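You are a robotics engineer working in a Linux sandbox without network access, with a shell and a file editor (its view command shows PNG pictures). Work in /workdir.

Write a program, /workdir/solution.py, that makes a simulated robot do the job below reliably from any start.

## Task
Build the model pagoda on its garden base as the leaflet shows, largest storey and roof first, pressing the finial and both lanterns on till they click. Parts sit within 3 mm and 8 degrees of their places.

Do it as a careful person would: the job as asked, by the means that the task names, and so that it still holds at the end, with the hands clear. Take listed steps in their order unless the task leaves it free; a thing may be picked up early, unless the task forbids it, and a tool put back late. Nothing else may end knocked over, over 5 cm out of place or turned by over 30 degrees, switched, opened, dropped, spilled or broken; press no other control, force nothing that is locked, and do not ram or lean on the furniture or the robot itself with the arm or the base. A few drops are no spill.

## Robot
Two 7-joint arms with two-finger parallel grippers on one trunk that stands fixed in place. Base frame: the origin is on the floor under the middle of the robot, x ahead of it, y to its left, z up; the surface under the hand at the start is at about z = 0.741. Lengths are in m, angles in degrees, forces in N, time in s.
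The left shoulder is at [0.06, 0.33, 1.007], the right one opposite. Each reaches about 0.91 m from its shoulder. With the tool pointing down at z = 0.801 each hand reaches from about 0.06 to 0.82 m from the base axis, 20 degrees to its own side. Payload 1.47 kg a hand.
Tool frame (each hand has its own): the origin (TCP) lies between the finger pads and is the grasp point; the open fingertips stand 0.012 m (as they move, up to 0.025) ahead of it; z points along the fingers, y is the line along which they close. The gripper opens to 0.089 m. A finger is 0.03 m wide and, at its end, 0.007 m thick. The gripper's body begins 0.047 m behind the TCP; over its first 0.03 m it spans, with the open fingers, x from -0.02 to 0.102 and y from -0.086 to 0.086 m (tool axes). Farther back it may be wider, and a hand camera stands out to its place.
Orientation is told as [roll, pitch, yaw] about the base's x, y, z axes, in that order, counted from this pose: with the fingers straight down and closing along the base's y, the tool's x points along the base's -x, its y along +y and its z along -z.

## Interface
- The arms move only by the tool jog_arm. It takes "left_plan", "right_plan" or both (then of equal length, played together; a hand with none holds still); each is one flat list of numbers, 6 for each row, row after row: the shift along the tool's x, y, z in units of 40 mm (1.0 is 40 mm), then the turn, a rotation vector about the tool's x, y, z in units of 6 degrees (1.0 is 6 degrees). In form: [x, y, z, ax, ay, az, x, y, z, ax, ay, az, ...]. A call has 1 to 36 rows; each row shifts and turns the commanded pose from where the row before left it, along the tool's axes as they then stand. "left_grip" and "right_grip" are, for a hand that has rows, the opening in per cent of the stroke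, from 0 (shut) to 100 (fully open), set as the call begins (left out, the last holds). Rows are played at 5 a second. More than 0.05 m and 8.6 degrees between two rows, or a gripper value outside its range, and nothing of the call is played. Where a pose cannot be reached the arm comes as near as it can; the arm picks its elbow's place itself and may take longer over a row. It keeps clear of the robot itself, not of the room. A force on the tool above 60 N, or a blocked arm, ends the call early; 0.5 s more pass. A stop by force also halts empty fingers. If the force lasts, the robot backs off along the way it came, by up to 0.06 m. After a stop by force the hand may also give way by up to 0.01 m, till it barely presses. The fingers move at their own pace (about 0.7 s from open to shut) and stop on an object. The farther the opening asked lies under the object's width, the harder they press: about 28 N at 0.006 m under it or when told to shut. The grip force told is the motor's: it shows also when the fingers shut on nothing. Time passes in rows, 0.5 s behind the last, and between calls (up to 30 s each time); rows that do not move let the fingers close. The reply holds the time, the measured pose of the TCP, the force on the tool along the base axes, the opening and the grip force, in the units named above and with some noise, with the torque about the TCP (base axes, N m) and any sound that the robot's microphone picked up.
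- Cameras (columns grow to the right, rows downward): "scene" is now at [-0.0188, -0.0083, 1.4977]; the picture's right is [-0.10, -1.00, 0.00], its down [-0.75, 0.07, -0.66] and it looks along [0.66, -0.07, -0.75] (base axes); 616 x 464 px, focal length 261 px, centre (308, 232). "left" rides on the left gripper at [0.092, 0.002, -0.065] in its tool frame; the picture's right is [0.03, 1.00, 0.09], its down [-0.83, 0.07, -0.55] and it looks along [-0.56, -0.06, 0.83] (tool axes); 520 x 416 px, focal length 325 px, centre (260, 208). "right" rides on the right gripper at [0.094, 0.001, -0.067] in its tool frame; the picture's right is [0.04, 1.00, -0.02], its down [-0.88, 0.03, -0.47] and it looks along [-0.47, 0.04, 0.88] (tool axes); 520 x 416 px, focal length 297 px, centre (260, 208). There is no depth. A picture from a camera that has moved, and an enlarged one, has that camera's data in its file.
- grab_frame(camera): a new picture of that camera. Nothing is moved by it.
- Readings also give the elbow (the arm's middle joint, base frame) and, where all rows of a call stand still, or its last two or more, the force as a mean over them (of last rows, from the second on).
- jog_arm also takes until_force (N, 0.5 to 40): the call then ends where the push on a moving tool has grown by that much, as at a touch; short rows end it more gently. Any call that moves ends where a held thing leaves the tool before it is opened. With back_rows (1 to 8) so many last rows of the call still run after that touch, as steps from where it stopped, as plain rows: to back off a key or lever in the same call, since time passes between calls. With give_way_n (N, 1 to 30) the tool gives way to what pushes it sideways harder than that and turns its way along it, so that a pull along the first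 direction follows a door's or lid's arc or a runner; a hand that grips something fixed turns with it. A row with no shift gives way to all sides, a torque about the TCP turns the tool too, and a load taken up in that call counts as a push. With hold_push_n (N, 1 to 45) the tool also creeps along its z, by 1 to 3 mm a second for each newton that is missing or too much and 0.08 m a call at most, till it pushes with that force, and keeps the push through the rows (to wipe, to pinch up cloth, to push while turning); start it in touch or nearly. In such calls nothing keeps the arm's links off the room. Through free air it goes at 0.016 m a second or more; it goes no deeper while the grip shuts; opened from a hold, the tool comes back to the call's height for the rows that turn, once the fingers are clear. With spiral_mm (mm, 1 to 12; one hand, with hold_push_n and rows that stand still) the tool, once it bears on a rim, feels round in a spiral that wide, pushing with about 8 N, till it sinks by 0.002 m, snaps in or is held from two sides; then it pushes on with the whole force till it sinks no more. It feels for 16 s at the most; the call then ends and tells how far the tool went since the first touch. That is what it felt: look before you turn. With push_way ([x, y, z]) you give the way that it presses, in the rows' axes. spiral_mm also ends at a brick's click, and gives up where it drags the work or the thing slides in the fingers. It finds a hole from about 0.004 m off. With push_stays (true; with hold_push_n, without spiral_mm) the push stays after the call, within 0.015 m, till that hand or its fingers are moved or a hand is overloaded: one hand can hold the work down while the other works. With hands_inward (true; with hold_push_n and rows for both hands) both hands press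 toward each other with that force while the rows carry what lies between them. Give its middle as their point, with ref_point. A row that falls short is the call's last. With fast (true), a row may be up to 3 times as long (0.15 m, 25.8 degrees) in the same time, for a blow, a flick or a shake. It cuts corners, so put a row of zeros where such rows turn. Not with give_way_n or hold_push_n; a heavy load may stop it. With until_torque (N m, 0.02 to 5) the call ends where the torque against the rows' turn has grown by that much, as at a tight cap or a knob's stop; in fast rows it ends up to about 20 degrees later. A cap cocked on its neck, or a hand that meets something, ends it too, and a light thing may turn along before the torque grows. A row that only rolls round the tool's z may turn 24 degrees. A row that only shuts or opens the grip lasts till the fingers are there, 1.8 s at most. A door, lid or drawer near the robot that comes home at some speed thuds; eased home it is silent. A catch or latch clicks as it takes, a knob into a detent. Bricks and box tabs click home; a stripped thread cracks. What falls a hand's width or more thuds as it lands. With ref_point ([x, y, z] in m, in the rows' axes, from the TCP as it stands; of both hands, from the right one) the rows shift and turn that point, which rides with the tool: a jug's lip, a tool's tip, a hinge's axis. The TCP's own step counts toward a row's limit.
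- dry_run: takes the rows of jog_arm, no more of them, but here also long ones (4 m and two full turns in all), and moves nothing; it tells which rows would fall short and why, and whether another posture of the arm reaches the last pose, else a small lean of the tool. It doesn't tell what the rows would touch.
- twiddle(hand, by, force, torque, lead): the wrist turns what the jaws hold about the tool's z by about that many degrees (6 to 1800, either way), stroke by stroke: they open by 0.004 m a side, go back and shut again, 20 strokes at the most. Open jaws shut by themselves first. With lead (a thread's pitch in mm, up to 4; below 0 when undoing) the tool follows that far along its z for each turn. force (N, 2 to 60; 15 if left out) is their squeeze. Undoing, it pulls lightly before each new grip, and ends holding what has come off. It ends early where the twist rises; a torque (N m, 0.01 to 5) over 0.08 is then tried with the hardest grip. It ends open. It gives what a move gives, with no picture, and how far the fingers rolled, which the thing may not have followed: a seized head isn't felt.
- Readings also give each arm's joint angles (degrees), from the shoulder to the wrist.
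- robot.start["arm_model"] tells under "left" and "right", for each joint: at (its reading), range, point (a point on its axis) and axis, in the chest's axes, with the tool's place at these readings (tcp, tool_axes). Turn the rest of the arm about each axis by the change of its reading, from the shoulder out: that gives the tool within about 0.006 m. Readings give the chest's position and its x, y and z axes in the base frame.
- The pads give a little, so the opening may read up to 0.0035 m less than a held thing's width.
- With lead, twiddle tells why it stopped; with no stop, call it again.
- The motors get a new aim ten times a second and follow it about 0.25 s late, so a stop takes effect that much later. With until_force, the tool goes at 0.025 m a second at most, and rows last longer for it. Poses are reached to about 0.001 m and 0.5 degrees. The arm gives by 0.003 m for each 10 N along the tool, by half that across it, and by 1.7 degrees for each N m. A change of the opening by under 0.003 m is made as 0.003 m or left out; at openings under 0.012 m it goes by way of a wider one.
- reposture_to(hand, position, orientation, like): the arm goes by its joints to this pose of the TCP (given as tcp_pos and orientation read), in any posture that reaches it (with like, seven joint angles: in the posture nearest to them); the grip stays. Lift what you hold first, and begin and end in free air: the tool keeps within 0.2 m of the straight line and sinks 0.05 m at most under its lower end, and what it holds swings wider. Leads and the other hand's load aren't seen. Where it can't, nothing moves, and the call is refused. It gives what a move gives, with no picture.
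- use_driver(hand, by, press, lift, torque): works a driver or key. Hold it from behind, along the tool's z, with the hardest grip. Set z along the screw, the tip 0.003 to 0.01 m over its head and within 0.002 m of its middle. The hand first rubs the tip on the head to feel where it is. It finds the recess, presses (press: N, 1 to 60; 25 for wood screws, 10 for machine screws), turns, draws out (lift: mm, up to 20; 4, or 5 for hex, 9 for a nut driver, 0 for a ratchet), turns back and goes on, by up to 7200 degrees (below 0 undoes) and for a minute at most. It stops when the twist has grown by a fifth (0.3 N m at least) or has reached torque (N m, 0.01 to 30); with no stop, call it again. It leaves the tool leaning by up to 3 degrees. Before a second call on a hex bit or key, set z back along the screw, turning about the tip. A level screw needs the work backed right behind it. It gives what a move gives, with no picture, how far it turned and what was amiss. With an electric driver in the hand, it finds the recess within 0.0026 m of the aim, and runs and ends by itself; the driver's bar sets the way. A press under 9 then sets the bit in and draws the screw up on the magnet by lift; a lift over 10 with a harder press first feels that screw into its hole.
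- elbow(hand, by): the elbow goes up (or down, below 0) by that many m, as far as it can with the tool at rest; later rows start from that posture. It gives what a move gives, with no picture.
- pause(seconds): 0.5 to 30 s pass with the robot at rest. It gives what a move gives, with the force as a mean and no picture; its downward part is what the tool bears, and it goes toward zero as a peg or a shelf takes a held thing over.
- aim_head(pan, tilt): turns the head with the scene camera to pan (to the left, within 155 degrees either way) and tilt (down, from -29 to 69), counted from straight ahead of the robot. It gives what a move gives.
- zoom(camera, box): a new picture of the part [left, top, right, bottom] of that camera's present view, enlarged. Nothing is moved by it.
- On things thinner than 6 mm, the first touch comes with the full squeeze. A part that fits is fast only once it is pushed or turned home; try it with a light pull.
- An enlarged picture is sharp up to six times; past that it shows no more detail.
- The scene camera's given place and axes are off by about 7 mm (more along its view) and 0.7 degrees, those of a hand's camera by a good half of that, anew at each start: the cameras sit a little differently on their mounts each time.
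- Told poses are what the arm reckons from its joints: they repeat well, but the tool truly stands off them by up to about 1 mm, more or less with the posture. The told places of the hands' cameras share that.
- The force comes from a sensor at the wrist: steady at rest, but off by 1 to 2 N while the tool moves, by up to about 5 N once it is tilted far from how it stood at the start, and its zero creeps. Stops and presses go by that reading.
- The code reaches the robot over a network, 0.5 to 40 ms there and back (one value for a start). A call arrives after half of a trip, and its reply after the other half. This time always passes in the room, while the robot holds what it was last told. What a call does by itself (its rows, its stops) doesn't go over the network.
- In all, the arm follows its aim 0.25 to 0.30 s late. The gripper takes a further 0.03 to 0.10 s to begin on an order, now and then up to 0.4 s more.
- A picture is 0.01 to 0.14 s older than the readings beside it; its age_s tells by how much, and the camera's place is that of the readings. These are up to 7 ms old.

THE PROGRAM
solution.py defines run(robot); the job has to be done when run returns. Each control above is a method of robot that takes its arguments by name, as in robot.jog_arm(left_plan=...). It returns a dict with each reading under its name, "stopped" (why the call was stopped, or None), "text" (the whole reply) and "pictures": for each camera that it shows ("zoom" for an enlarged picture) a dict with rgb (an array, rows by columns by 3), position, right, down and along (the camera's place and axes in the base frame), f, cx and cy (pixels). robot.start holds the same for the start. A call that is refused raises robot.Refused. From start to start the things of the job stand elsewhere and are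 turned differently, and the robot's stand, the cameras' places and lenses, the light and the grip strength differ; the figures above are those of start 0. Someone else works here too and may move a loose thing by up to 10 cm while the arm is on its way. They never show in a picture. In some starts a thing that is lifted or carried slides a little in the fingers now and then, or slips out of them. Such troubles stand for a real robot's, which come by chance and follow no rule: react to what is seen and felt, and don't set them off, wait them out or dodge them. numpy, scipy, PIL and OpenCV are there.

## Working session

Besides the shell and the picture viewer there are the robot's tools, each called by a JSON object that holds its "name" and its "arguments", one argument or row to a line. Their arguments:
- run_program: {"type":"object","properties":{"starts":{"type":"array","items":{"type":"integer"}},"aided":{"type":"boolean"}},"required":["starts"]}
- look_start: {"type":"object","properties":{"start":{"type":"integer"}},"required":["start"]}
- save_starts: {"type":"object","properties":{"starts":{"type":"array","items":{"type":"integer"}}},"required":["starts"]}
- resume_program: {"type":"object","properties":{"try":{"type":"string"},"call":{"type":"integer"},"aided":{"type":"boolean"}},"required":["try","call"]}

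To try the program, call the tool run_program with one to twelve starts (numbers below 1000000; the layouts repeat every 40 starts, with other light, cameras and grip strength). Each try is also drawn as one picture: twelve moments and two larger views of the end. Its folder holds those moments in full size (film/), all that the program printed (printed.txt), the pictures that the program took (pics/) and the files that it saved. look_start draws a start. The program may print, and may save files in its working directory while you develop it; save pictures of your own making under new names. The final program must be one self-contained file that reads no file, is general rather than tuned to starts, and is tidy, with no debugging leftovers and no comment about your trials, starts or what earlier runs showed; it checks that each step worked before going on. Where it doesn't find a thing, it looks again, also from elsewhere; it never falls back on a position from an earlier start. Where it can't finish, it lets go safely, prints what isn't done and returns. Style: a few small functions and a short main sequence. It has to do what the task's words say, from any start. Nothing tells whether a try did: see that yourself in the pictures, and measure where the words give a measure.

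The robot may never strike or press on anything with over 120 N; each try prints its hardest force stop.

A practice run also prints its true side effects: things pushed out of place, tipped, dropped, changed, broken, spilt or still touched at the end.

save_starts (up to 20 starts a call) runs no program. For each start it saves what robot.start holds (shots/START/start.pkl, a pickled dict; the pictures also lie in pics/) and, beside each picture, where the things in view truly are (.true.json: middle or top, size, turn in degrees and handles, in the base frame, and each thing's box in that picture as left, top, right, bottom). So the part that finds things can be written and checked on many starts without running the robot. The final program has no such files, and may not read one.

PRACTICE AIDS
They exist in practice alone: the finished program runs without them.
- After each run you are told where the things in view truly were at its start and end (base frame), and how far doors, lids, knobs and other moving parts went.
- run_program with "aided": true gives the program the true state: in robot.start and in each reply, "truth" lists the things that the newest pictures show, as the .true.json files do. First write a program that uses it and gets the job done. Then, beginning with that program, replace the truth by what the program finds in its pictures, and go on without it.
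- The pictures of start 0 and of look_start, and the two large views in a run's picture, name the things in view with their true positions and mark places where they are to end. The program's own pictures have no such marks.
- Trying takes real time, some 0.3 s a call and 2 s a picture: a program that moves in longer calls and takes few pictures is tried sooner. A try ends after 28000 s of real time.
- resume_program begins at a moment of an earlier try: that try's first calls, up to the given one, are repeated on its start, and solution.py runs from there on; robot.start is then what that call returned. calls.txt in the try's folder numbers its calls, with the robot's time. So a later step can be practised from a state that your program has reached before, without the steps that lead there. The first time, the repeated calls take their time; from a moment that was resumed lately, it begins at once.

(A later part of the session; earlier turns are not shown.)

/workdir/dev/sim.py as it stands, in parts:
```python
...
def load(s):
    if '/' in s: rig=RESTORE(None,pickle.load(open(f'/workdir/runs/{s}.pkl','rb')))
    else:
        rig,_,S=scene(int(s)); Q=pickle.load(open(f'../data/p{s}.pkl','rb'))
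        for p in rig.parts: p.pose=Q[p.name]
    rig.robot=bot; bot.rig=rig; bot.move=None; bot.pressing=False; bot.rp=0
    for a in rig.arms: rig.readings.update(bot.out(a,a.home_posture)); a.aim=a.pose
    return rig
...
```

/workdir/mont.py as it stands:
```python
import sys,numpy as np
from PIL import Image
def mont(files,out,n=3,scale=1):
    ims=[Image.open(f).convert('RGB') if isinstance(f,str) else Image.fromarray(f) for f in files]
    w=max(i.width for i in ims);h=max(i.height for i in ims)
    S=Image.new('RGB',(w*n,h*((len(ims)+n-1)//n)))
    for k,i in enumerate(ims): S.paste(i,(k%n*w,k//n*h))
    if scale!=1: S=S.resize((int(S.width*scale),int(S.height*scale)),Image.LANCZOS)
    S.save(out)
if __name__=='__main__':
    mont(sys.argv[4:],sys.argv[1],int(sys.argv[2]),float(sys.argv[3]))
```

```bash
cd /workdir && cat src/j_act.py; ls dev; cat mk.py build.py lg.py sm.sh; cat dev/m_*.py | head -150
```

```text
# ---------------------------------------------------------------- taking, fitting and letting go

TOUCH = 3       # N


def opening(rig, part, tool, width):
    """How wide the fingers have room to open round a part."""
    gaps, fixed = np.array([7, 5, 3.5, 2.5]) * MM, rig.obstacles([part])
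    costs = [min(crowding(tool[None], width, gap, fixed)[0], 99 + gap / MM) + MM / gap for gap in gaps]
    return width + 2 * gaps[np.argmin(costs)]


def backed_off(tool, distance):
    """The tool's pose after rising as steeply as it can with its fingers sliding along what lies between them."""
    return frame(unit(UP - tool[2, 1] * tool[:3, 1]) * distance) @ tool


def holding(move):
    return -3.5 * MM < move.arm.reading("width") - move.width < 1.5 * MM


def check_grip(move):
    if not holding(move):
        raise Trouble(f"the fingers do not hold the {move.part.name} as they should")


def approach(rig, move, width):
    """Brings the opened fingers down round the part, after a last look with the hand's own camera."""
    arm, part = move.arm, move.part
    arm.other.travel(arm.other.home)
    arm.grip(width)
    rise = part.points()[:, 2].max() - (part.pose @ move.tool)[2, 3] + 2 * HOVER
    arm.travel(backed_off(part.pose @ move.tool, rise))
    whole, (focus, radius) = arm.camera.whole(), part.handle()
    views = [arm.camera.close_up(whole, focus, radius + 8 * MM)]
    score = settle(rig, part, views, (1.5, 1.5, 1, 0.1, 0.1, 0.3))
    DBG('  hover', score, part.pose, arm.pose)
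    SNAP('hover', views, [part], rig)
    if score < FAINT:
        raise Trouble(f"the {part.name} is no longer where it was")
    tool = part.pose @ move.tool
    arm.follow([backed_off(tool, height) for height in np.r_[rise - 5 * MM:0:-2.5 * MM, 0]], until_force=TOUCH)
    DBG('  down', untwist(inverse(tool) @ arm.pose) * 1000)
    if apart(arm.pose, tool)[0] > 1.8 * MM:
        arm.slide(backed_off(arm.pose, rise), 5 * MM)
        raise Trouble(f"the fingers met something on their way to the {part.name}")


def take(rig, move):
    """Grips the part and lifts it."""
    arm, part = move.arm, move.part
    approach(rig, move, opening(rig, part, part.pose @ move.tool, move.width))
    arm.grip(max(0, move.width - 7 * MM))
    arm.load, arm.hold = part, inverse(arm.pose) @ part.pose
    DBG('  gripped', move.width * 1000, arm.reading("width") * 1000, arm.reading("grasp_force"), arm.reading("contact_force"))
    check_grip(move)
    arm.slide(shift(z=2 * HOVER) @ arm.pose, 5 * MM, until_force=4 * TOUCH)
    check_grip(move)


def tool_at(move, height):
    """The tool's pose with the held part so far above its place."""
    return move.place.pose(height) @ inverse(move.arm.hold)


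def height_of(move):
    return move.part.pose[2, 3] - move.place.pose()[2, 3]


def meeting(move):
    """Points round the mouth of a place and on the end of the part that goes to it."""
    part, mouth = move.part, move.place.pose(move.place.entry)
    end = part.mesh.points[part.mesh.points[:, 2] < 45 * MM]
    return np.r_[apply(shift(z=-8 * MM) @ mouth, end), apply(shift(z=max(0, height_of(move) - move.place.entry)) @ mouth, end)]


def watch(rig, move, points):
    """Looks at the part with the hands' cameras, and trues its pose against what it is to sit on."""
    arm, part, place = move.arm, move.part, move.place
    focus, radius = (points.min(0) + points.max(0)) / 2, np.ptp(points, axis=0).max() / 2 + 15 * MM
    cameras = [hand.camera for hand in rig.arms if hand is arm or hand.faces(focus)]
    wholes = [camera.whole() for camera in cameras]
    views = [camera.close_up(whole, focus, radius) for camera, whole in zip(cameras, wholes)]
    views += wholes if part.long else []
    pivot, spreads = (arm.pose, (2, 0.5, 2, 1.5, 4, 1.5)) if arm.load else (frame(part.centre()), (1.5, 1.5, 2, 3, 3, 3))
    before = part.pose
    score = track(rig, part, views, pivot, spreads)
    near = [thing for thing in rig.built if np.linalg.norm(thing.centre() - focus) < 50 * MM + thing.radius]
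    freedoms = [(thing, thing.pose, (0.3, 0.3, 0.5, 0.2, 0.2, 0.1) if thing.long else (0.001,) * 6)
                for thing in (rig.base, *near)] + [(part, pivot, spreads)]
    views = fit(freedoms, views, rig.things)
    if arm.load:
        arm.hold = inverse(arm.pose) @ part.pose
    DBG('  watch', score, 'off', untwist(inverse(place.pose(place.entry if arm.load else 0)) @ part.pose) * np.repeat([1000, 57.3], 3), 'moved', untwist(inverse(pivot) @ part.pose @ inverse(before) @ pivot) * np.repeat([1000, 57.3], 3), 'support', certainty(place.support, views, rig.things) if place.support is not rig.mat else 0)
    SNAP('watch', views, [f[0] for f in freedoms], rig)
    return score


def line_up(rig, move):
    """Brings the held part just over the mouth of its place, by sight."""
    arm, place = move.arm, move.place
    for _ in range(4):
        check_grip(move)
        if watch(rig, move, meeting(move)) < 0.7 * FAINT:
            raise Trouble(f"the {move.part.name} is not to be seen between the fingers")
        if np.all(np.less(apart(move.part.pose, place.pose(place.entry + 5 * MM)), (1.5 * MM, 1.5))):
            return
        arm.slide(tool_at(move, place.entry + 17 * MM), 5 * MM, until_force=TOUCH)
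        arm.slide(tool_at(move, place.entry + 5 * MM), 3 * MM, until_force=TOUCH)
    raise Trouble(f"the {move.part.name} cannot be lined up with its place")


def lower(move):
    """Lowers the held part into its place, slowly at the mouth and at the end; where it catches, tries a hair aside."""
    arm, place = move.arm, move.place
    for aside in (shift(), shift(0.5 * MM), shift(-0.25 * MM, 0.45 * MM), shift(-0.25 * MM, -0.45 * MM)):
        heights = [height_of(move)]
        while heights[-1] > place.drop:
            midway = min(abs(heights[-1] - place.entry), heights[-1] - place.drop) > 6 * MM
            heights.append(max(place.drop, heights[-1] - (3 if midway else 1) * MM))
        stopped = arm.follow([aside @ tool_at(move, height) for height in heights], until_force=1.3 * TOUCH)
        DBG('  lower', bool(stopped), untwist(inverse(place.pose(height_of(move))) @ move.part.pose)[:2] * 1000, height_of(move) * 1000, arm.reading("contact_force"))
        check_grip(move)
        if height_of(move) < place.drop + 1.3 * MM:
            return True
        arm.slide(shift(z=3 * MM) @ arm.pose)
    return False


def put(rig, move):
    """Carries the held part to its place and sets it in."""
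    arm, part, place = move.arm, move.part, move.place
    arm.travel(tool_at(move, place.entry + HOVER))
    check_grip(move)
    if place.support is not rig.mat:
        sweep = np.concatenate([shift(z=rise) @ arm.boxes() for rise in np.linspace(-place.entry - HOVER, HOVER, 4)])
        with contextlib.suppress(Trouble):
            vantage(arm.other, meeting(move), [part, place.support, place.guide],
                    [place.pose(place.entry)[:3, 3] - (arm.pose @ arm.mount)[:3, 3]], sweep)
    rig.clicked = False
    for _ in range(3):
        line_up(rig, move)
        if lower(move):
            return
        arm.slide(shift(z=place.entry + 8 * MM - height_of(move)) @ arm.pose, 5 * MM)
    raise Trouble(f"the {part.name} does not go in")


def let_go(rig, move):
    """Opens the fingers and draws them up and away."""
    arm, part = move.arm, move.part
    arm.load = None
    arm.grip(opening(rig, part, arm.pose, max(move.width, arm.reading("width"))))
    arm.slide(backed_off(arm.pose, part.points()[:, 2].max() - arm.pose[2, 3] + 1.5 * HOVER), 6 * MM)


def press(rig, part):
    """Presses straight down on a part's point, harder and harder, till it clicks."""
    move = plan_press(rig, part)
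    arm, pushed, seen = move.arm, np.zeros(3), part.pose
    approach(rig, move, move.width)
    part.pose, straight, rest = seen, arm.pose[:3, 3], arm.reading("contact_force")
    while not rig.clicked and (force := arm.reading("contact_force") - rest)[2] < 43 and pushed[2] > -0.06:
        drift = straight - arm.pose[:3, 3]
        DBG('  press', drift * 1000, force)
        if drift[2] > 10 * MM:
            break
        step = np.r_[(drift + 0.25 * MM * force)[:2], -2 * MM]
        arm.slide(frame(step) @ arm.aim)
        pushed += step
    arm.slide(frame(-pushed) @ arm.aim, 4 * MM)
    arm.slide(shift(z=HOVER) @ arm.pose, 4 * MM)
    if not rig.clicked:
        raise Trouble(f"the {part.name} does not click")


def seated(part, place):
    """Whether the part sits in its place."""
    off = inverse(place.pose()) @ part.pose
    turned = part.shape.period != ROUND and abs(wrap(bearing(off[:3, 0]), part.shape.period)) > 5
    return np.linalg.norm(apply(off, part.middle) - part.middle) < 2.2 * MM and angle(off[:3, 2], UP) < 3 and not turned


def carry_out(rig, move):
    """Makes a move, and looks how the part then lies."""
    DBG('move', move.part.name, move.arm.hand, move.cost, 'tool', move.tool, 'to', move.place.pose())
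    take(rig, move)
    put(rig, move)
    let_go(rig, move)
    move.part.pose = shift(z=-height_of(move)) @ move.part.pose
    focus, radius = move.part.handle()
    if watch(rig, move, focus + np.array([[-0.8], [0.8]]) * radius) < FAINT:
        raise Trouble(f"the {move.part.name} did not stay where it was put")


def mount(rig, part, place):
    """Gets one part to its place, trying anew after any mishap."""
    for _ in range(8):
        try:
            survey(rig)
            inspect(rig, part)
            if any(other.pose is None for other in rig.parts):
                continue
            if not seated(part, place):
                carry_out(rig, plan(rig, part, place))
            if seated(part, place):
                if place.clicks and not rig.clicked:
                    press(rig, part)
                return rig.built.append(part)
        except Trouble as trouble:
            DBG('TROUBLE', trouble)
            if any(arm.load for arm in rig.arms):
                raise
    raise Trouble(f"the {part.name} could not be fitted")


def run(robot):
    rig = Rig(robot)
    get_ready(rig)
    for part, place in places(rig).items():
        mount(rig, part, place)
all7.sh
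dbg.py
e1.py
e2.py
e3.py
e4.py
env.py
f1.py
f2.py
f3.py
f4.py
f5.py
k1.py
lib.py
m_exp.py
m_main.py
m_shapes.py
m_survey.py
r2.py
refine.py
s2.sh
shape.py
show.py
sim.py
t1.py
t10.py
t11.py
t2.py
t3.py
t4.py
t5.py
t6.py
t7.py
t8.py
t9.py
w1.py
w2.py
w3.py
w4.py
w5.py
why.py
x1.py
x2.py
x3.py
x4.py
xlib.py
import sys,pickle
from build import source
upto=int(sys.argv[1]) if len(sys.argv)>1 else 99
res=[pickle.dumps(d.get('state',d)) for f in sys.argv[2:] for d in [pickle.load(open(f,'rb'))]]
import os
s=source(False,['m_main']+os.environ.get('X','').split())+'\nUPTO=%d\nRESUME=%r\n'%(upto,res); compile(s,'s','exec'); open('/workdir/solution.py','w').write(s)
for f,r in zip(sys.argv[2:],res): print(f,'call',pickle.loads(r)['calls'])
import sys,glob,re
def source(final=False,extra=()):
    parts=[open(f).read().strip('\n') for f in sorted(glob.glob('/workdir/src/*.py'))]
    s='\n\n\n'.join(parts)+'\n'
    if final: return re.sub(r'^ *(DBG|SNAP|MARK)\(.*\n','',s,flags=re.M)
    return s+'\n\n'+'\n'.join(open('/workdir/dev/'+f+'.py').read() for f in ('dbg',*extra))
if __name__=='__main__':
    a=sys.argv[1:]
    s=source(a==['final'],[] if a==['final'] else a); compile(s,'solution.py','exec'); open('/workdir/solution.py','w').write(s); print(s.count('\n'),'lines')
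import sys,re
# lg.py RUN [from-part [to-part]] ; compact view of dbg.txt
f=sys.argv[1]; a=int(sys.argv[2]) if len(sys.argv)>2 else 0; b=int(sys.argv[3]) if len(sys.argv)>3 else 99
k=-1; out=[]
for l in open(f'/workdir/runs/{f}/dbg.txt'):
    l=re.sub(' +',' ',l.rstrip()); m=re.search(r'===== (\d+)',l)
    if m: k=int(m.group(1))
    if not a<=k<=b: continue
    if not m: l=re.sub(r'^ ?\d+ ','',l)
    l=re.sub(r'(\[[^\]]*\])',lambda m:re.sub(r'-?\d+\.\d+',lambda n:('%.1f'%float(n.group())).replace('-0.0','0').replace('.0',''),m.group(1)),l)
    w=l.split()[0] if l.split() else ''
    if w in('lower','press') and 'plan' not in l:
        l=l.replace('False ','').replace('True','STOP')
        if w=='lower' and 'STOP' not in l: l=re.sub(r'(\d+\.\d)\d* \[.*',r'\1',l)
        if out and out[-1].startswith(w) and 'plan' not in out[-1]:
            out[-1]=(out[-1] if w=='lower' else 'press ..')+l[5:]; continue
    if w=='via' or w=='seek': continue
    out.append(l)
print('\n'.join(o[:330] for o in out))
for d in /workdir/runs/$1_*; do r=$(basename $d); echo "--- $r"; python3 /workdir/lg.py $r | grep -E "=====|TROUBLE|STOP|OTHER|refused|~~|gone|jumped|Error|done|pop|thud" | grep -v "lantern \[.*\] 1$" | awk '/=====/{h=$3" "$4" "$5; next}{print (h?"["h"] ":"") $0; h=""}' | cut -c1-${W:-140} | uniq -c | sed 's/^ *1 //' | head -${N:-25}; done

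def run(robot):
    _OUT[0]=open('dbg.txt','w'); rig=RESTORE(robot,_pickle.loads(RESUME[0])); arm=rig.arms[1]
    arm.other.travel(arm.other.home)
    Arm.note_aim=lambda self,goal,stopped: setattr(self,'aim',goal)
    top=level(rig.base.pose)@shift(-.055,0,.16)@attitude(0)
    def err(): return np.round((arm.pose-arm.aim)[:3,3]*1e4).astype(int).tolist()
    for step,rest,opt in ((1.3,0,{}),(1.3,0,dict(until_force=3)),(1.3,4,{}),(.5,0,{}),(4,0,{}),(0,0,{})):
        arm.travel(top); E=[err()]
        for k in range(12):
            arm.slide(shift(z=-step*MM)@arm.aim,rest=rest,**opt); E.append(err())
        DBG(step,rest,opt)
        for r in np.array(E).T: DBG('   ',' '.join('%3d'%v for v in r))
_call=Rig.call
def _counted(self,control,**a):
    _N[1]+=1
    q0=self.readings.get(a.get('hand','')+'_joint angles')
    r=_call(self,control,**a)
    if control=='reposture_to':
        if not _MOVES: _MOVES.append(open('moves.txt','w'))
        print(_N[1],a['hand'],repr([q0,np.round(a['like'],1).tolist(),r[a['hand']+'_joint angles'],r[a['hand']+'_contact_force']]),r['text'][:0],file=_MOVES[0],flush=True)
    s=[(k,r[k]) for k in r if 'sound' in k or 'heard' in k]
    if s or (r.get('stopped') and 'as much as' not in r['stopped']): DBG('   !!',_N[1],control,s,r.get('stopped'))
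    moved=[]; T=r.get('truth') or []
    for t in (T['things'] if isinstance(T,dict) and 'things' in T else T):
        p=np.array(t['centre'],float)*1000; L=_TRUE.setdefault(t['name'],[])
        if any(a.load is not None and np.linalg.norm(a.load.centre()*1000-p)<25 for a in self.arms):
            L[:]=[q for q in L if np.linalg.norm(q-p)>20]; continue
        k=min(range(len(L)),key=lambda k:np.linalg.norm(L[k]-p),default=None)
        if k is None or np.linalg.norm(L[k]-p)>20: L.append(p)
        elif np.abs(L[k]-p).max()>1.5: moved.append('%s %s'%(t['name'],np.round(p-L[k]))); L[k]=p
    if moved: DBG('   ~~',_N[1],control,*moved[:4],len(moved))
    return r
_TRUE={}; _MOVES=[]
Rig.call=_counted
def run(robot):
    import traceback
    _OUT[0]=open('dbg.txt','w'); SNAPPING[0]=True; rig=None
    try:
        if RESUME: rig=RESTORE(robot,min(map(_pickle.loads,RESUME),key=lambda S:sum(np.abs(np.subtract(S['readings'][k],robot.start[k])).sum() for k in ('left_joint angles','right_joint angles','t') if k in robot.start)))
        else: rig=Rig(robot); get_ready(rig); survey(rig)
        for k,(part,place) in enumerate(places(rig).items()):
            if part in rig.built: continue
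            SAVE('state%02d'%k,STATE(rig)); DBG('=====',k,part.name,'call',_N[1],'t',rig.readings['t'])
            if k>=UPTO: break
            mount(rig,part,place)
    except Exception: DBG(traceback.format_exc()[-900:] if not isinstance(__import__('sys').exc_info()[1],Trouble) else 'ENDED')
    rig.call('aim_head',pan=150,tilt=0); DBG('done',rig.readings['t'])
def run(robot):
    _OUT[0]=open('dbg.txt','w'); rig=Rig(robot)
    base=get_ready(rig); V=[]
    for arm in rig.arms:
        V+=overview(arm,rig.things[1]); arm.travel(arm.home)
    P=[Thing(n,sh,base.mm/MM) for n,sh in kit().items()]
    global FAINT; FAINT=.2
    search(P,V,base.pose,rig.things[1:3]+[base]+P)
    D={p.name:p for p in P}
    rig.things=rig.things[:3]+[base,Thing('keepout',Shape(base.shape.pieces,[box((-10, 90), (-440, -330), (0, 290))]),1.0,base.pose)]+P
    T={t['name']:t for t in robot.start['truth']}
    DBG(T.get('ringed spire'))
    out={}
    for n in ['ringed spire','finial','left lantern','right lantern','spire block','stair','storey 1','storey 4','roof 1','roof 3','roof 5']:
        p=D[n]
        if n=='ringed spire' and n in T and (p.pose is None or np.linalg.norm(p.centre()-T[n]['centre'])>.02): p.pose=frame(T[n]['centre']-p.middle)
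        if p.pose is None: continue
        arm=rig.arms[0 if 'roof' in n else 1]; S=[]; W=[]
        try:
          for k in range(4):
            t=_time.time(); vantage(arm,p,S); v=arm.camera.close_up(arm.camera.whole(),p.centre(),p.radius*1.15); W.append(PACK(v)); S.append(p.centre()-v.pose[:3,3]); DBG(n,arm.pose,S[-1]*1000)
        except Trouble as e: DBG(e)
        out[n]=(p.pose,W)
    SAVE('shapes',dict(base=base.pose,scale=base.mm/MM,parts=out,views=[PACK(v) for v in V]))
    rig.call('aim_head',pan=150,tilt=0); DBG('done',rig.readings['t'])
def run(robot):
    _OUT[0]=open('dbg.txt','w'); rig=Rig(robot)
    base=get_ready(rig)
    w=rig.head.whole(); V=[rig.head.close_up(w,apply(rig.things[1].pose,p),r) for p,r in (((0,.27,0),.2),((.08,-.27,.08),.23))]
    for arm in rig.arms:
        V+=overview(arm,rig.things[1])
    SAVE('survey',dict(base=base.pose,scale=base.mm/MM,views=[PACK(v) for v in V],t=rig.readings['t']))
    rig.call('aim_head',pan=150,tilt=0); DBG('done',rig.readings['t'],base.mm/MM,base.pose,len(V))
```

```bash
cd /workdir && python3 lg.py 027_start3 1 | head -70; echo ------; python3 lg.py 027_start10 12; cat dev/dbg.py; ls runs/027_start10 | head -30
```

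```text
 409 ===== 1 right lantern call 165 t 208.100
inspect right lantern 0.165 <472.1 621.9 764.3 y91.1 t86.0>
survey [right lantern] missing []
inspect right lantern 0.212 <480.0 641.6 761.0 y119.9 t86.1>
survey [right lantern] missing []
inspect right lantern 0.206 <474.7 659.7 749.3 y-138.2 t1.7>
survey [right lantern] missing []
inspect right lantern 0.184 <474.4 658.8 748.1 y28.6 t1.1>
survey [right lantern] missing []
inspect right lantern 0.216 <479.3 641.1 761.2 y118.7 t87.0>
survey [right lantern] missing []
inspect right lantern 0.205 <478.5 640.9 760.9 y118.1 t85.8>
survey [right lantern] missing []
inspect right lantern 0.201 <478.3 641.0 761.8 y118.3 t86.4>
survey [right lantern] missing []
inspect right lantern 0.205 <474.0 658.3 748.7 y76.9 t1.3>
ENDED
done 422.700
------
1701 ===== 12 roof 5 call 747 t 858.200
inspect roof 5 0.578 <733.6 356.2 756.9 y81.5 t0.1>
plan roof 5 3.804 [0.8 inf] [3.8 2.3]
move roof 5 left 3.804 tool <0.0 0.6 41.8 y-90.0 t160.0> to <691.0 -25.5 963.2 y92.9 t0.0>
hover 0.451 <733.6 355.8 756.9 y81.5 t0.1> <733.6 356.1 827.7 y-8.8 t160.2>
down [-0.7 -0.2 -0.3 -2.1 -2 5.2]
gripped 30.000 29.900 21.9000 [-0.2 0.4 -0.4]
watch 0.489 off [2.7 -1.1 25.9 0.1 0.1 0.2] moved [0.6 -0.8 0.2 -0.1 0.1 -0.1] support 0.425
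watch 0.472 off [0.1 -0.1 5.9 -0.3 -0.2 0.1] moved [-0.3 0.3 0.1 0 0 0] support 0.216
lower [0.1 -0.2] 0.1
watch 0.504 off [0.1 -0.4 0 0 -0.1 -0.1] moved [0.2 0.1 0 -0.2 0.2 -0.2] support 0.137
1803 ===== 13 pillar call 791 t 908.800
inspect pillar 0.514 <742.2 -409.8 755.6 y11.9 t0.3>
plan pillar 0.553 [inf 0.4] [0.5 0.5]
move pillar right 0.553 tool <-7.0 4.0 253.3 y-30.0 t140.0> to <691.0 -24.6 769.8 y62.4 t0.0>
hover 0.341 <742.3 -410.3 755.6 y11.9 t0.3> <735.6 -406.6 1068.3 y-17.9 t140.3>
down [0.3 0.2 -0.4 -2.5 -1.2 -1.9]
gripped 4.394 4.700 26.7000 [0.7 0.5 0.2]
watch 0.393 off [2.3 -1 30.9 -0.3 -0.5 1] moved [4 -0.6 -4.4 0.6 0.6 -0.8] support 0.487
watch 0.372 off [-1.5 0.5 6 0.2 0.4 0.7] moved [0.9 -0.2 -0.2 0.1 -0.6 -0.6] support 0.458
watch 0.440 off [1.4 -0.4 5.2 0.1 -0.3 0.1] moved [0.1 0.1 -0.2 0 0 0.2] support 0.454
lower STOP [2.5 -0.9] 5.921 [0.5 0.4 0.9] STOP [0.8 -0.6] 5.978 [0.4 0.4 1.1] STOP [-1 -0.3] 6.032 [0.7 0.7 1.1] STOP [-1.5 0.5] 6.050 [0.4 0.6 1.1]
watch 0.422 off [-1.2 -1 8 -0.1 0.3 -0.3] moved [0.4 0.1 -0.1 -0.3 -0.1 0] support 0.454
watch 0.421 off [1.3 -0.1 5.9 0.2 -0.4 -0.5] moved [0.5 0 -0.6 0 0.2 0.2] support 0.459
watch 0.428 off [1.6 0 5.5 0.1 -0.4 0.3] moved [0.3 -0.3 -0.1 0.1 0 -0.3] support 0.428
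watch 0.425 off [1.6 -0.5 6.5 0.2 -0.5 -0.4] moved [0.2 0.2 -0.5 -0.1 0.1 0.2] support 0.439
TROUBLE the pillar cannot be lined up with its place
ENDED
done 1025.000
import time as _time, pickle as _pickle, os as _os
def _fmt(a):
    if isinstance(a,np.ndarray) and a.shape==(4,4):
        return '<%.1f %.1f %.1f y%.1f t%.1f>'%(*(a[:3,3]*1000),bearing(a[:3,0]),angle(a[:3,2],UP))
    if isinstance(a,(float,np.floating)): return '%.3f'%a
    if isinstance(a,(list,tuple,np.ndarray)):
        if isinstance(a,np.ndarray) and a.ndim==0: return '%.4f'%a
        return '['+' '.join(('%.2f'%v if isinstance(v,(float,np.floating)) else _fmt(v)) for v in a)+']'
    return str(a)
_T0=_time.time()
_OUT=[None]
def DBG(*a): print('%4d'%(_time.time()-_T0),*[_fmt(v) for v in a],file=_OUT[0],flush=True)
def PACK(v): return dict(jpg=cv2.imencode('.png',v.rgb)[1],pose=v.pose,f=v.f,centre=v.centre,white=v.white,covers=v.covers)
def UNPACK(d): return View(cv2.imdecode(d['jpg'],1),d['pose'],d['f'],d['centre'],d['white'],d['covers'])
def SAVE(n,o): _pickle.dump(o,open(n+'.pkl','wb'))
LASTMARK=[None]
def MARK(*a): LASTMARK[0]=a

_N=[0,0]
def OVERLAY(view,things,others,k=1,count=500,col=(0,255,255)):
    img=cv2.resize(view.rgb,None,fx=k,fy=k,interpolation=cv2.INTER_CUBIC)
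    for t in things:
        if t.pose is None: continue
        p,_=outline(view,t,covers_of(view,t,others),count)
        for u,v in (view.project(apply(t.pose,p))+.5)*k-.5: img[int(round(v)),int(round(u))]=col
    return img
def STATE(rig):
    return dict(calls=_N[1],snaps=_N[0],readings={k:v for k,v in rig.readings.items() if k not in('pictures','truth')},first={c.name:{**c.first,'rgb':np.shape(c.first['rgb'])} for c in [rig.head]+[a.camera for a in rig.arms]},
      cams=[(c.correction,c.green,c.grey_by_green) for c in [rig.head]+[a.camera for a in rig.arms]],arms=[(a.mount,a.aim) for a in rig.arms],scale=rig.base.mm/MM,poses=[t.pose for t in rig.things],built=[rig.parts.index(p) for p in rig.built])
def RESTORE(robot,S):
    class R: start={**S['readings'],'pictures':{n:{**p,'rgb':np.zeros(p['rgb'],np.uint8)} for n,p in S['first'].items()}}
    rig=Rig(R); rig.robot=robot; _N[:]=S['snaps'],S['calls']
    for c,v in zip([rig.head]+[a.camera for a in rig.arms],S['cams']): c.correction,c.green,c.grey_by_green=v
    for a,v in zip(rig.arms,S['arms']): a.mount,a.aim=v
    furnish(rig,S['poses'][3],S['scale'])
    for t,p in zip(rig.things,S['poses']): t.pose=p
    rig.built=[rig.parts[k] for k in S['built']]
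    return rig
SNAPPING=[False]
def SNAP(name,views,things,rig):
    if not SNAPPING[0]: return
    _N[0]+=1; n='s%03d_%s_%s'%(_N[0],name,things[-1].name.replace(' ',''))
    cv2.imwrite(n+'.jpg',np.hstack([OVERLAY(v,things,rig.things) for v in views])[...,::-1],[1,96])
    SAVE(n,dict(state=STATE(rig),views=[dict(PACK(v),jpg=cv2.imencode('.jpg',v.rgb,[1,97])[1]) for v in views]))
calls.txt
dbg.txt
film
film.png
moves.txt
pics
printed.txt
s001_survey_finial.jpg
s001_survey_finial.pkl
s002_survey_finial.jpg
s002_survey_finial.pkl
s003_inspect_leftlantern.jpg
s003_inspect_leftlantern.pkl
s004_hover_leftlantern.jpg
s004_hover_leftlantern.pkl
s005_watch_leftlantern.jpg
s005_watch_leftlantern.pkl
s006_watch_leftlantern.jpg
s006_watch_leftlantern.pkl
s007_watch_leftlantern.jpg
s007_watch_leftlantern.pkl
s008_inspect_leftlantern.jpg
s008_inspect_leftlantern.pkl
s009_hover_leftlantern.jpg
s009_hover_leftlantern.pkl
s010_watch_leftlantern.jpg
s010_watch_leftlantern.pkl
s011_watch_leftlantern.jpg
s011_watch_leftlantern.pkl
s012_watch_leftlantern.jpg
```

```bash
cd /workdir && grep -n "seek\|survey" runs/027_start3/dbg.txt | cut -c1-170 | head -60; ls runs/027_start3 | grep jpg | head; python3 - <<'E'
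import json,glob
for f in glob.glob('/workdir/shots/3/pics/*scene*.true.json'):
    T=json.load(open(f))
    for t in (T['things'] if isinstance(T,dict) else T): print(t['name'],t.get('centre'),t.get('size'))
E
```

```text
12: 167   seek [595.46 771.83 756.25] [roof 5 <607.6 776.0 756.0 y5.7 t2.2>] [0.07 0.07 0.07 0.08 0.10]
13: 168   seek [528.96 427.05 756.22] [roof 1 <490.2 447.4 756.4 y13.7 t0.0>] [0.51 0.31 0.25 0.26 0.23]
14: 169   seek [499.70 341.54 756.21] [roof 3 <481.4 315.6 756.9 y5.3 t0.0>] [0.29 0.36 0.60 0.29 0.29]
15: 169   seek [550.80 525.85 756.23] [roof 5 <579.6 528.6 756.3 y46.2 t0.1>] [0.11 0.15 0.13 0.19 0.45]
16: 170   seek [576.88 391.84 756.22] [roof 4 <609.1 394.6 756.4 y53.0 t0.1>] [0.16 0.18 0.29 0.49 0.33]
17: 172   seek [624.04 306.28 756.22] [roof 2 <618.3 272.9 756.8 y16.0 t0.0>] [0.33 0.52 0.35 0.27 0.26]
18: 174   seek [564.09 -255.00 756.19] [storey 3 <547.5 -253.9 756.5 y75.9 t0.0>] [0.20 0.30 0.40 0.26 0.21]
19: 177   seek [519.36 -0.27 756.20] [storey 2 <514.9 3.0 757.0 y60.1 t0.0>] [0.19 0.44 0.32 0.26 0.23]
20: 180   seek [584.58 10.57 756.20] [storey 5 <580.9 14.5 757.0 y81.2 t0.0>] [0.13 0.17 0.18 0.24 0.41]
21: 183   seek [549.71 -155.96 756.19] [storey 4 <536.3 -158.0 756.5 y24.3 t0.0>] [0.17 0.22 0.28 0.41 0.31]
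22: 184   seek [522.22 -104.54 756.19] [storey 1 <508.0 -97.4 756.4 y-2.9 t0.0>] [0.42 0.24 0.20 0.17 0.20]
23: 186   seek [675.92 -382.06 756.19] [storey 5 <681.0 -369.7 756.3 y-1.3 t5.1>] [0.08 0.08 0.10 0.09 0.10]
24: 189   seek [729.53 -356.34 756.20] [storey 5 <750.1 -375.3 765.0 y24.3 t90.2>] [0.08 0.08 0.09 0.09 0.12]
25: 192   seek [533.67 574.33 756.23] [storey 4 <524.5 578.8 750.6 y7.1 t8.0>] [0.08 0.09 0.08 0.10 0.09]
26: 194   seek [764.92 -348.62 756.21] [storey 5 <765.8 -346.1 772.6 y-53.5 t88.1>] [0.08 0.08 0.08 0.09 0.09]
27: 196   seek [357.51 624.28 756.21] [storey 5 <357.3 601.7 772.5 y-166.4 t91.5>] [0.07 0.10 0.09 0.10 0.12]
28: 199   seek [640.87 587.56 756.24] [storey 1 <669.7 564.3 757.0 y17.5 t1.6>] [0.09 0.07 0.08 0.09 0.08]
29: 200   seek [654.32 35.96 756.21] [stair <653.3 40.6 756.8 y-79.8 t0.0>] [0.17 0.17 0.44]
30: 201   seek [473.00 654.46 756.22] [left lantern <473.1 647.3 756.6 y-0.2 t1.0>] [0.32 0.32 0.24]
31: 202   seek [440.61 118.18 756.19] [left lantern <425.9 99.9 765.3 y-126.0 t95.6>] [0.17 0.17 0.09]
32: 203   seek [706.68 -99.32 756.21] [left lantern <711.2 -101.8 765.1 y162.3 t86.0>] [0.37 0.37 0.18]
33: 204   seek [488.20 -413.76 756.17] [left lantern <496.0 -405.1 756.1 y1.0 t1.5>] [0.11 0.11 0.10]
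34: 205   seek [425.85 124.68 756.19] [left lantern <421.9 101.4 766.2 y26.2 t85.6>] [0.12 0.12 0.08]
35: 206   seek [535.22 713.25 756.23] [stair <535.5 715.8 756.6 y-178.4 t3.9>] [0.18 0.18 0.23]
36: 207   seek [469.59 -216.62 756.18] [stair <455.8 -217.9 755.8 y27.4 t3.7>] [0.08 0.08 0.08]
37: 208   seek [427.52 108.77 756.19] [stair <416.9 102.4 756.6 y18.9 t1.0>] [0.11 0.11 0.11]
39: 210   seek [597.41 -54.45 756.20] [spire block <597.3 -55.4 756.9 y67.3 t0.0>] [0.42 0.18 0.19]
40: 211   seek [468.31 64.77 756.19] [ringed spire <464.4 62.9 757.6 y-1.2 t0.3>] [0.19 0.37 0.26]
41: 212   seek [647.52 -264.37 756.20] [finial <661.2 -270.6 763.3 y-27.0 t92.0>] [0.12 0.16 0.29]
42: 213   seek [705.60 -300.53 756.20] [finial <699.8 -301.7 762.8 y65.8 t83.6>] [0.17 0.18 0.20]
43: 214   seek [717.95 -303.26 756.20] [finial <707.1 -305.2 759.2 y-98.5 t92.5>] [0.14 0.16 0.17]
44: 215   seek [731.52 -356.13 756.20] [ringed spire <744.3 -347.3 762.7 y71.1 t91.5>] [0.12 0.15 0.14]
45: 216   seek [528.32 567.74 756.23] [spire block <517.7 571.0 756.6 y4.8 t8.1>] [0.18 0.14 0.14]
46: 217   seek [478.97 -440.86 756.17] [ringed spire <486.8 -415.8 765.8 y91.0 t95.3>] [0.09 0.14 0.13]
47: 218   seek [635.53 580.97 756.24] [spire block <623.7 582.0 756.7 y6.0 t6.9>] [0.14 0.12 0.13]
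48: 218 survey [left lantern right lantern stair storey 1 roof 1 storey 2 roof 2 storey 3 roof 3 storey 4 roof 4 storey 5 roof 5 pillar spire block ringed spire finial] m
72: 461   seek [440.61 118.18 756.19] [right lantern <425.7 101.4 764.5 y-129.8 t94.1>] [0.09]
73: 462   seek [473.00 654.46 756.22] [right lantern <473.2 646.6 756.5 y-0.1 t0.6>] [0.33]
74: 462   seek [488.40 -415.74 756.17] [right lantern <492.5 -408.2 756.5 y-0.7 t0.5>] [0.12]
75: 462   seek [425.64 126.67 756.19] [right lantern <450.0 117.5 760.9 y-167.9 t85.3>] [0.08]
76: 463   seek [537.01 715.45 756.24] [right lantern <526.0 712.3 765.4 y-17.4 t87.7>] [0.16]
77: 463   seek [470.92 -421.60 756.17] [right lantern <485.4 -427.6 765.5 y118.5 t87.0>] [0.13]
78: 464   seek [469.59 -216.62 756.18] [right lantern <489.4 -198.2 761.2 y-176.6 t84.5>] [0.10]
79: 464 survey [right lantern] missing []
81: 520   seek [436.84 115.77 756.19] [right lantern <435.6 130.6 758.0 y-84.8 t86.9>] [0.17]
82: 520   seek [473.00 654.46 756.22] [right lantern <473.3 648.5 756.3 y-0.1 t2.3>] [0.28]
83: 520   seek [488.20 -413.76 756.17] [right lantern <494.6 -419.9 764.9 y92.9 t86.0>] [0.06]
84: 521   seek [537.01 715.45 756.24] [right lantern <523.7 712.3 763.2 y6.2 t81.1>] [0.19]
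85: 521   seek [425.44 128.66 756.19] [right lantern <420.5 103.1 765.7 y38.1 t85.1>] [0.12]
86: 522   seek [467.60 -216.83 756.18] [right lantern <474.4 -206.6 753.1 y0.8 t1.6>] [0.07]
87: 523   seek [423.95 104.37 756.19] [right lantern <413.2 119.8 767.1 y96.6 t91.1>] [0.13]
88: 523 survey [right lantern] missing []
90: 576   seek [473.00 654.46 756.22] [right lantern <473.3 647.0 756.7 y-0.1 t0.7>] [0.32]
91: 577   seek [438.83 115.98 756.19] [right lantern <443.6 122.7 763.1 y-138.0 t83.9>] [0.14]
92: 577   seek [487.99 -411.77 756.17] [right lantern <494.9 -420.9 765.0 y98.0 t86.1>] [0.05]
93: 577   seek [535.02 715.24 756.24] [right lantern <525.2 710.2 765.0 y18.9 t85.1>] [0.17]
94: 578   seek [423.86 124.47 756.19] [right lantern <417.7 102.9 765.0 y39.4 t84.8>] [0.09]
95: 578   seek [467.81 -218.82 756.18] [right lantern <462.8 -196.9 763.8 y-65.9 t85.6>] [0.07]
96: 579   seek [425.94 104.58 756.19] [right lantern <423.4 121.2 766.6 y26.0 t90.4>] [0.13]
97: 579 survey [right lantern] missing []
s001_survey_finial.jpg
s002_inspect_leftlantern.jpg
s003_hover_leftlantern.jpg
s004_watch_leftlantern.jpg
s005_watch_leftlantern.jpg
s006_watch_leftlantern.jpg
s007_hover_leftlantern.jpg
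s008_inspect_rightlantern.jpg
s009_survey_finial.jpg
s010_inspect_rightlantern.jpg
pagoda storey [0.508, -0.098, 0.776] [0.051, 0.051, 0.04]
pagoda roof [0.49, 0.447, 0.767] [0.103, 0.103, 0.021]
pagoda storey [0.515, 0.003, 0.773] [0.046, 0.046, 0.033]
pagoda roof [0.618, 0.272, 0.767] [0.095, 0.095, 0.021]
pagoda storey [0.547, -0.254, 0.773] [0.041, 0.041, 0.033]
pagoda roof [0.481, 0.315, 0.767] [0.087, 0.087, 0.021]
pagoda storey [0.536, -0.158, 0.773] [0.036, 0.036, 0.033]
pagoda roof [0.608, 0.394, 0.767] [0.079, 0.079, 0.021]
pagoda storey [0.581, 0.014, 0.773] [0.032, 0.032, 0.033]
pagoda roof [0.579, 0.527, 0.767] [0.071, 0.071, 0.021]
heart pillar [0.69, -0.288, 0.892] [0.01, 0.01, 0.271]
spire block [0.597, -0.055, 0.762] [0.024, 0.024, 0.012]
ringed spire [0.464, 0.063, 0.776] [0.018, 0.018, 0.039]
stone stair [0.653, 0.04, 0.763] [0.03, 0.022, 0.014]
spire finial [0.649, -0.264, 0.763] [0.014, 0.014, 0.025]
stone lantern [0.692, -0.096, 0.766] [0.021, 0.021, 0.038]
```

View /workdir/runs/027_start3/film.png

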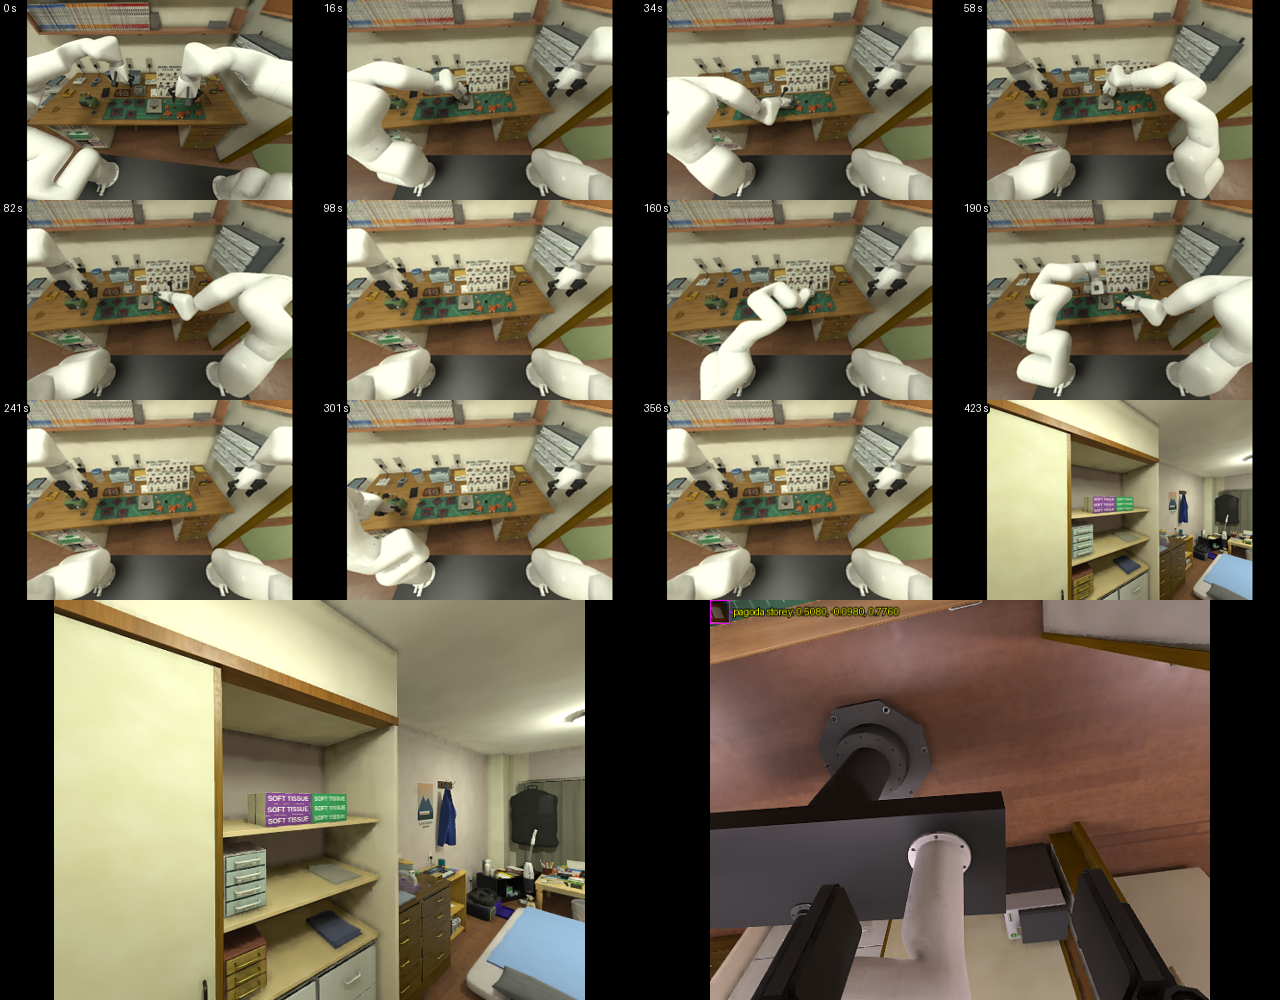

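```bash
cd /workdir && python3 - <<'E'
import cv2
a=cv2.imread('runs/027_start3/s001_survey_finial.jpg'); print(a.shape)
w=a.shape[1]//4
import numpy as np
b=np.vstack([np.hstack([a[:,:w],a[:,w:2*w]]),np.hstack([a[:,2*w:3*w],a[:,3*w:]])])
cv2.imwrite('pics/m.png',cv2.resize(b,None,fx=.85,fy=.85,interpolation=cv2.INTER_AREA))
E
python3 lg.py 027_start3 0 0; cat dev/lib.py dev/t7.py dev/all7.sh
```

```text
(832, 4160, 3)
 218 ===== 0 left lantern call 104 t 104.100
inspect left lantern 0.436 <711.1 -101.9 765.0 y162.7 t85.6>
plan left lantern 1.202 [1.1 1.3] [0.4 0.5]
move left lantern left 1.202 tool <-22.7 0.0 36.8 y180.0 t140.0> to <525.9 173.1 770.1 y-174.0 t0.0>
hover 0.513 <710.8 -101.5 765.6 y162.6 t85.6> <678.0 -91.3 827.8 y-17.1 t134.5>
down [-0.1 -0.4 -0.7 -2.2 -1.6 2.1]
gripped 20.934 20.400 17.1000 [-0.3 0.3 0.3]
watch 0.393 off [1.3 -0.8 25.2 -0.1 0.2 -0.8] moved [-1 -0.2 0.4 0.6 0.2 0.5] support 0.341
watch 0.385 off [0.2 -0.3 5 0.1 0.1 0] moved [0 0.1 -0.1 -0.3 0.1 0.1] support 0.335
lower [0.3 0] 1.5
watch 0.402 off [0.3 -0.2 1.5 0 0 -0.8] moved [0.1 0.2 1.5 0 0.2 -0.8] support 0.217
press plan 0 [345 0 0] 0.004
hover 0.410 <526.8 173.1 771.4 y-174.8 t0.0> <525.7 173.2 860.6 y-15.1 t179.8>
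down [-0.1 0.1 0.4 3.4 -0.3 1.7]
press .. [-0.4 -0.7 6.2] [-0.1 -0.5 1.7]
!! 163 jog_arm [[heard snap]] None
~~ 163 jog_arm stone lantern [ 0. -1. -2.] 1
import sys,json,pickle,glob,time
sys.path.insert(0,'/workdir')
from mont import mont
from build import source
open('/tmp/lib_src.py','w').write(source())
exec(compile(source(),'/tmp/lib_src.py','exec'))
np.set_printoptions(precision=3,suppress=True,linewidth=170)
def picture(f):
    d=json.load(open(f.replace('.png','.json'))); d['rgb']=cv2.imread(f)[...,::-1].copy(); return d
def pview(f,corr=np.eye(4),white=150.):
    p=picture(f); return View(p['rgb'],camera_pose(p)@corr,p['f'],np.array([p['cx'],p['cy']])-.5,np.ones(3)*white,np.zeros((0,4,3)))
def draw(view,things,k=1,others=(),col=(0,255,255),count=1200,img=None):
    img=cv2.resize(view.rgb,None,fx=k,fy=k,interpolation=cv2.INTER_CUBIC if k>=1 else cv2.INTER_AREA) if img is None else img
    for t in things:
        if t.pose is None: continue
        p,_=outline(view,t,covers_of(view,t,others),count)
        for u,v in (view.project(apply(t.pose,p))+.5)*k-.5: img[int(round(v)),int(round(u))]=col
    return img
class Fake:
    class Refused(Exception): pass
    def __init__(s,n): s.start=pickle.load(open(f'/workdir/shots/{n%40}/start.pkl','rb'))
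def set_arm(arm,pose,width=None):
    q,ok=arm.kinematics.solve([pose]); R=arm.rig.readings; h=arm.hand
    R[h+'_tcp_pos']=pose[:3,3]; R[h+'_orientation']=Rotation.from_matrix((pose@turn('y',180))[:3,:3]).as_euler('xyz',degrees=True); R[h+'_joint angles']=q[0]
    if width is not None: R[h+'_width']=width
def snap(f):
    f=glob.glob('/workdir/runs/'+f+'*.pkl')[0]; D=pickle.load(open(f,'rb')); return RESTORE(None,D['state']),[UNPACK(v) for v in D['views']]
def six(T): return untwist(T)*np.repeat([1000,57.3],3)
from t6 import *
import lib
def scene(s):
    S=load(s); rig=Rig(Fake(s)); furnish(rig,S['base'],S['scale'])
    for a in rig.arms: set_arm(a,a.home)
    return rig,S['views'][-4:],S
if __name__=='__main__':
  for s in map(int,sys.argv[1:]):
    rig,V,S=scene(s); T=true_parts(s,S['scale']); P=rig.parts
    lib._OUT[0]=open(f'/tmp/seek{s}.txt','w'); t=time.time(); search(rig,P,V)
    print(s,int(time.time()-t),[p.name for p in P if p.pose is None], ' '.join('%s:%.0f'%(n[:3]+n[-1],d) for n,t in sorted(T.items()) for d in [1000*min([np.linalg.norm(p.centre()-t.centre()) for p in P if p.pose is not None and p.name[-7:]==n[-7:]]+[9])] if d>3))
    pickle.dump({p.name:p.pose for p in P},open(f'../data/p{s}.pkl','wb'))
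    print('    ',' '.join('%s %2.0f'%(p.name[:2]+p.name[-1],100*settle(rig,p,V,(.1,)*6)) for p in P if p.pose is not None))
    mont([draw(v,P,1,rig.things) for v in V],f'../pics/sv{s}.png',2,.9)
export OMP_NUM_THREADS=1 OPENBLAS_NUM_THREADS=1; python3 t7.py 3 2 9 10 18 > /tmp/a.txt & python3 t7.py 7 23 29 31 36 38 > /tmp/b.txt; wait; cat /tmp/a.txt /tmp/b.txt
```

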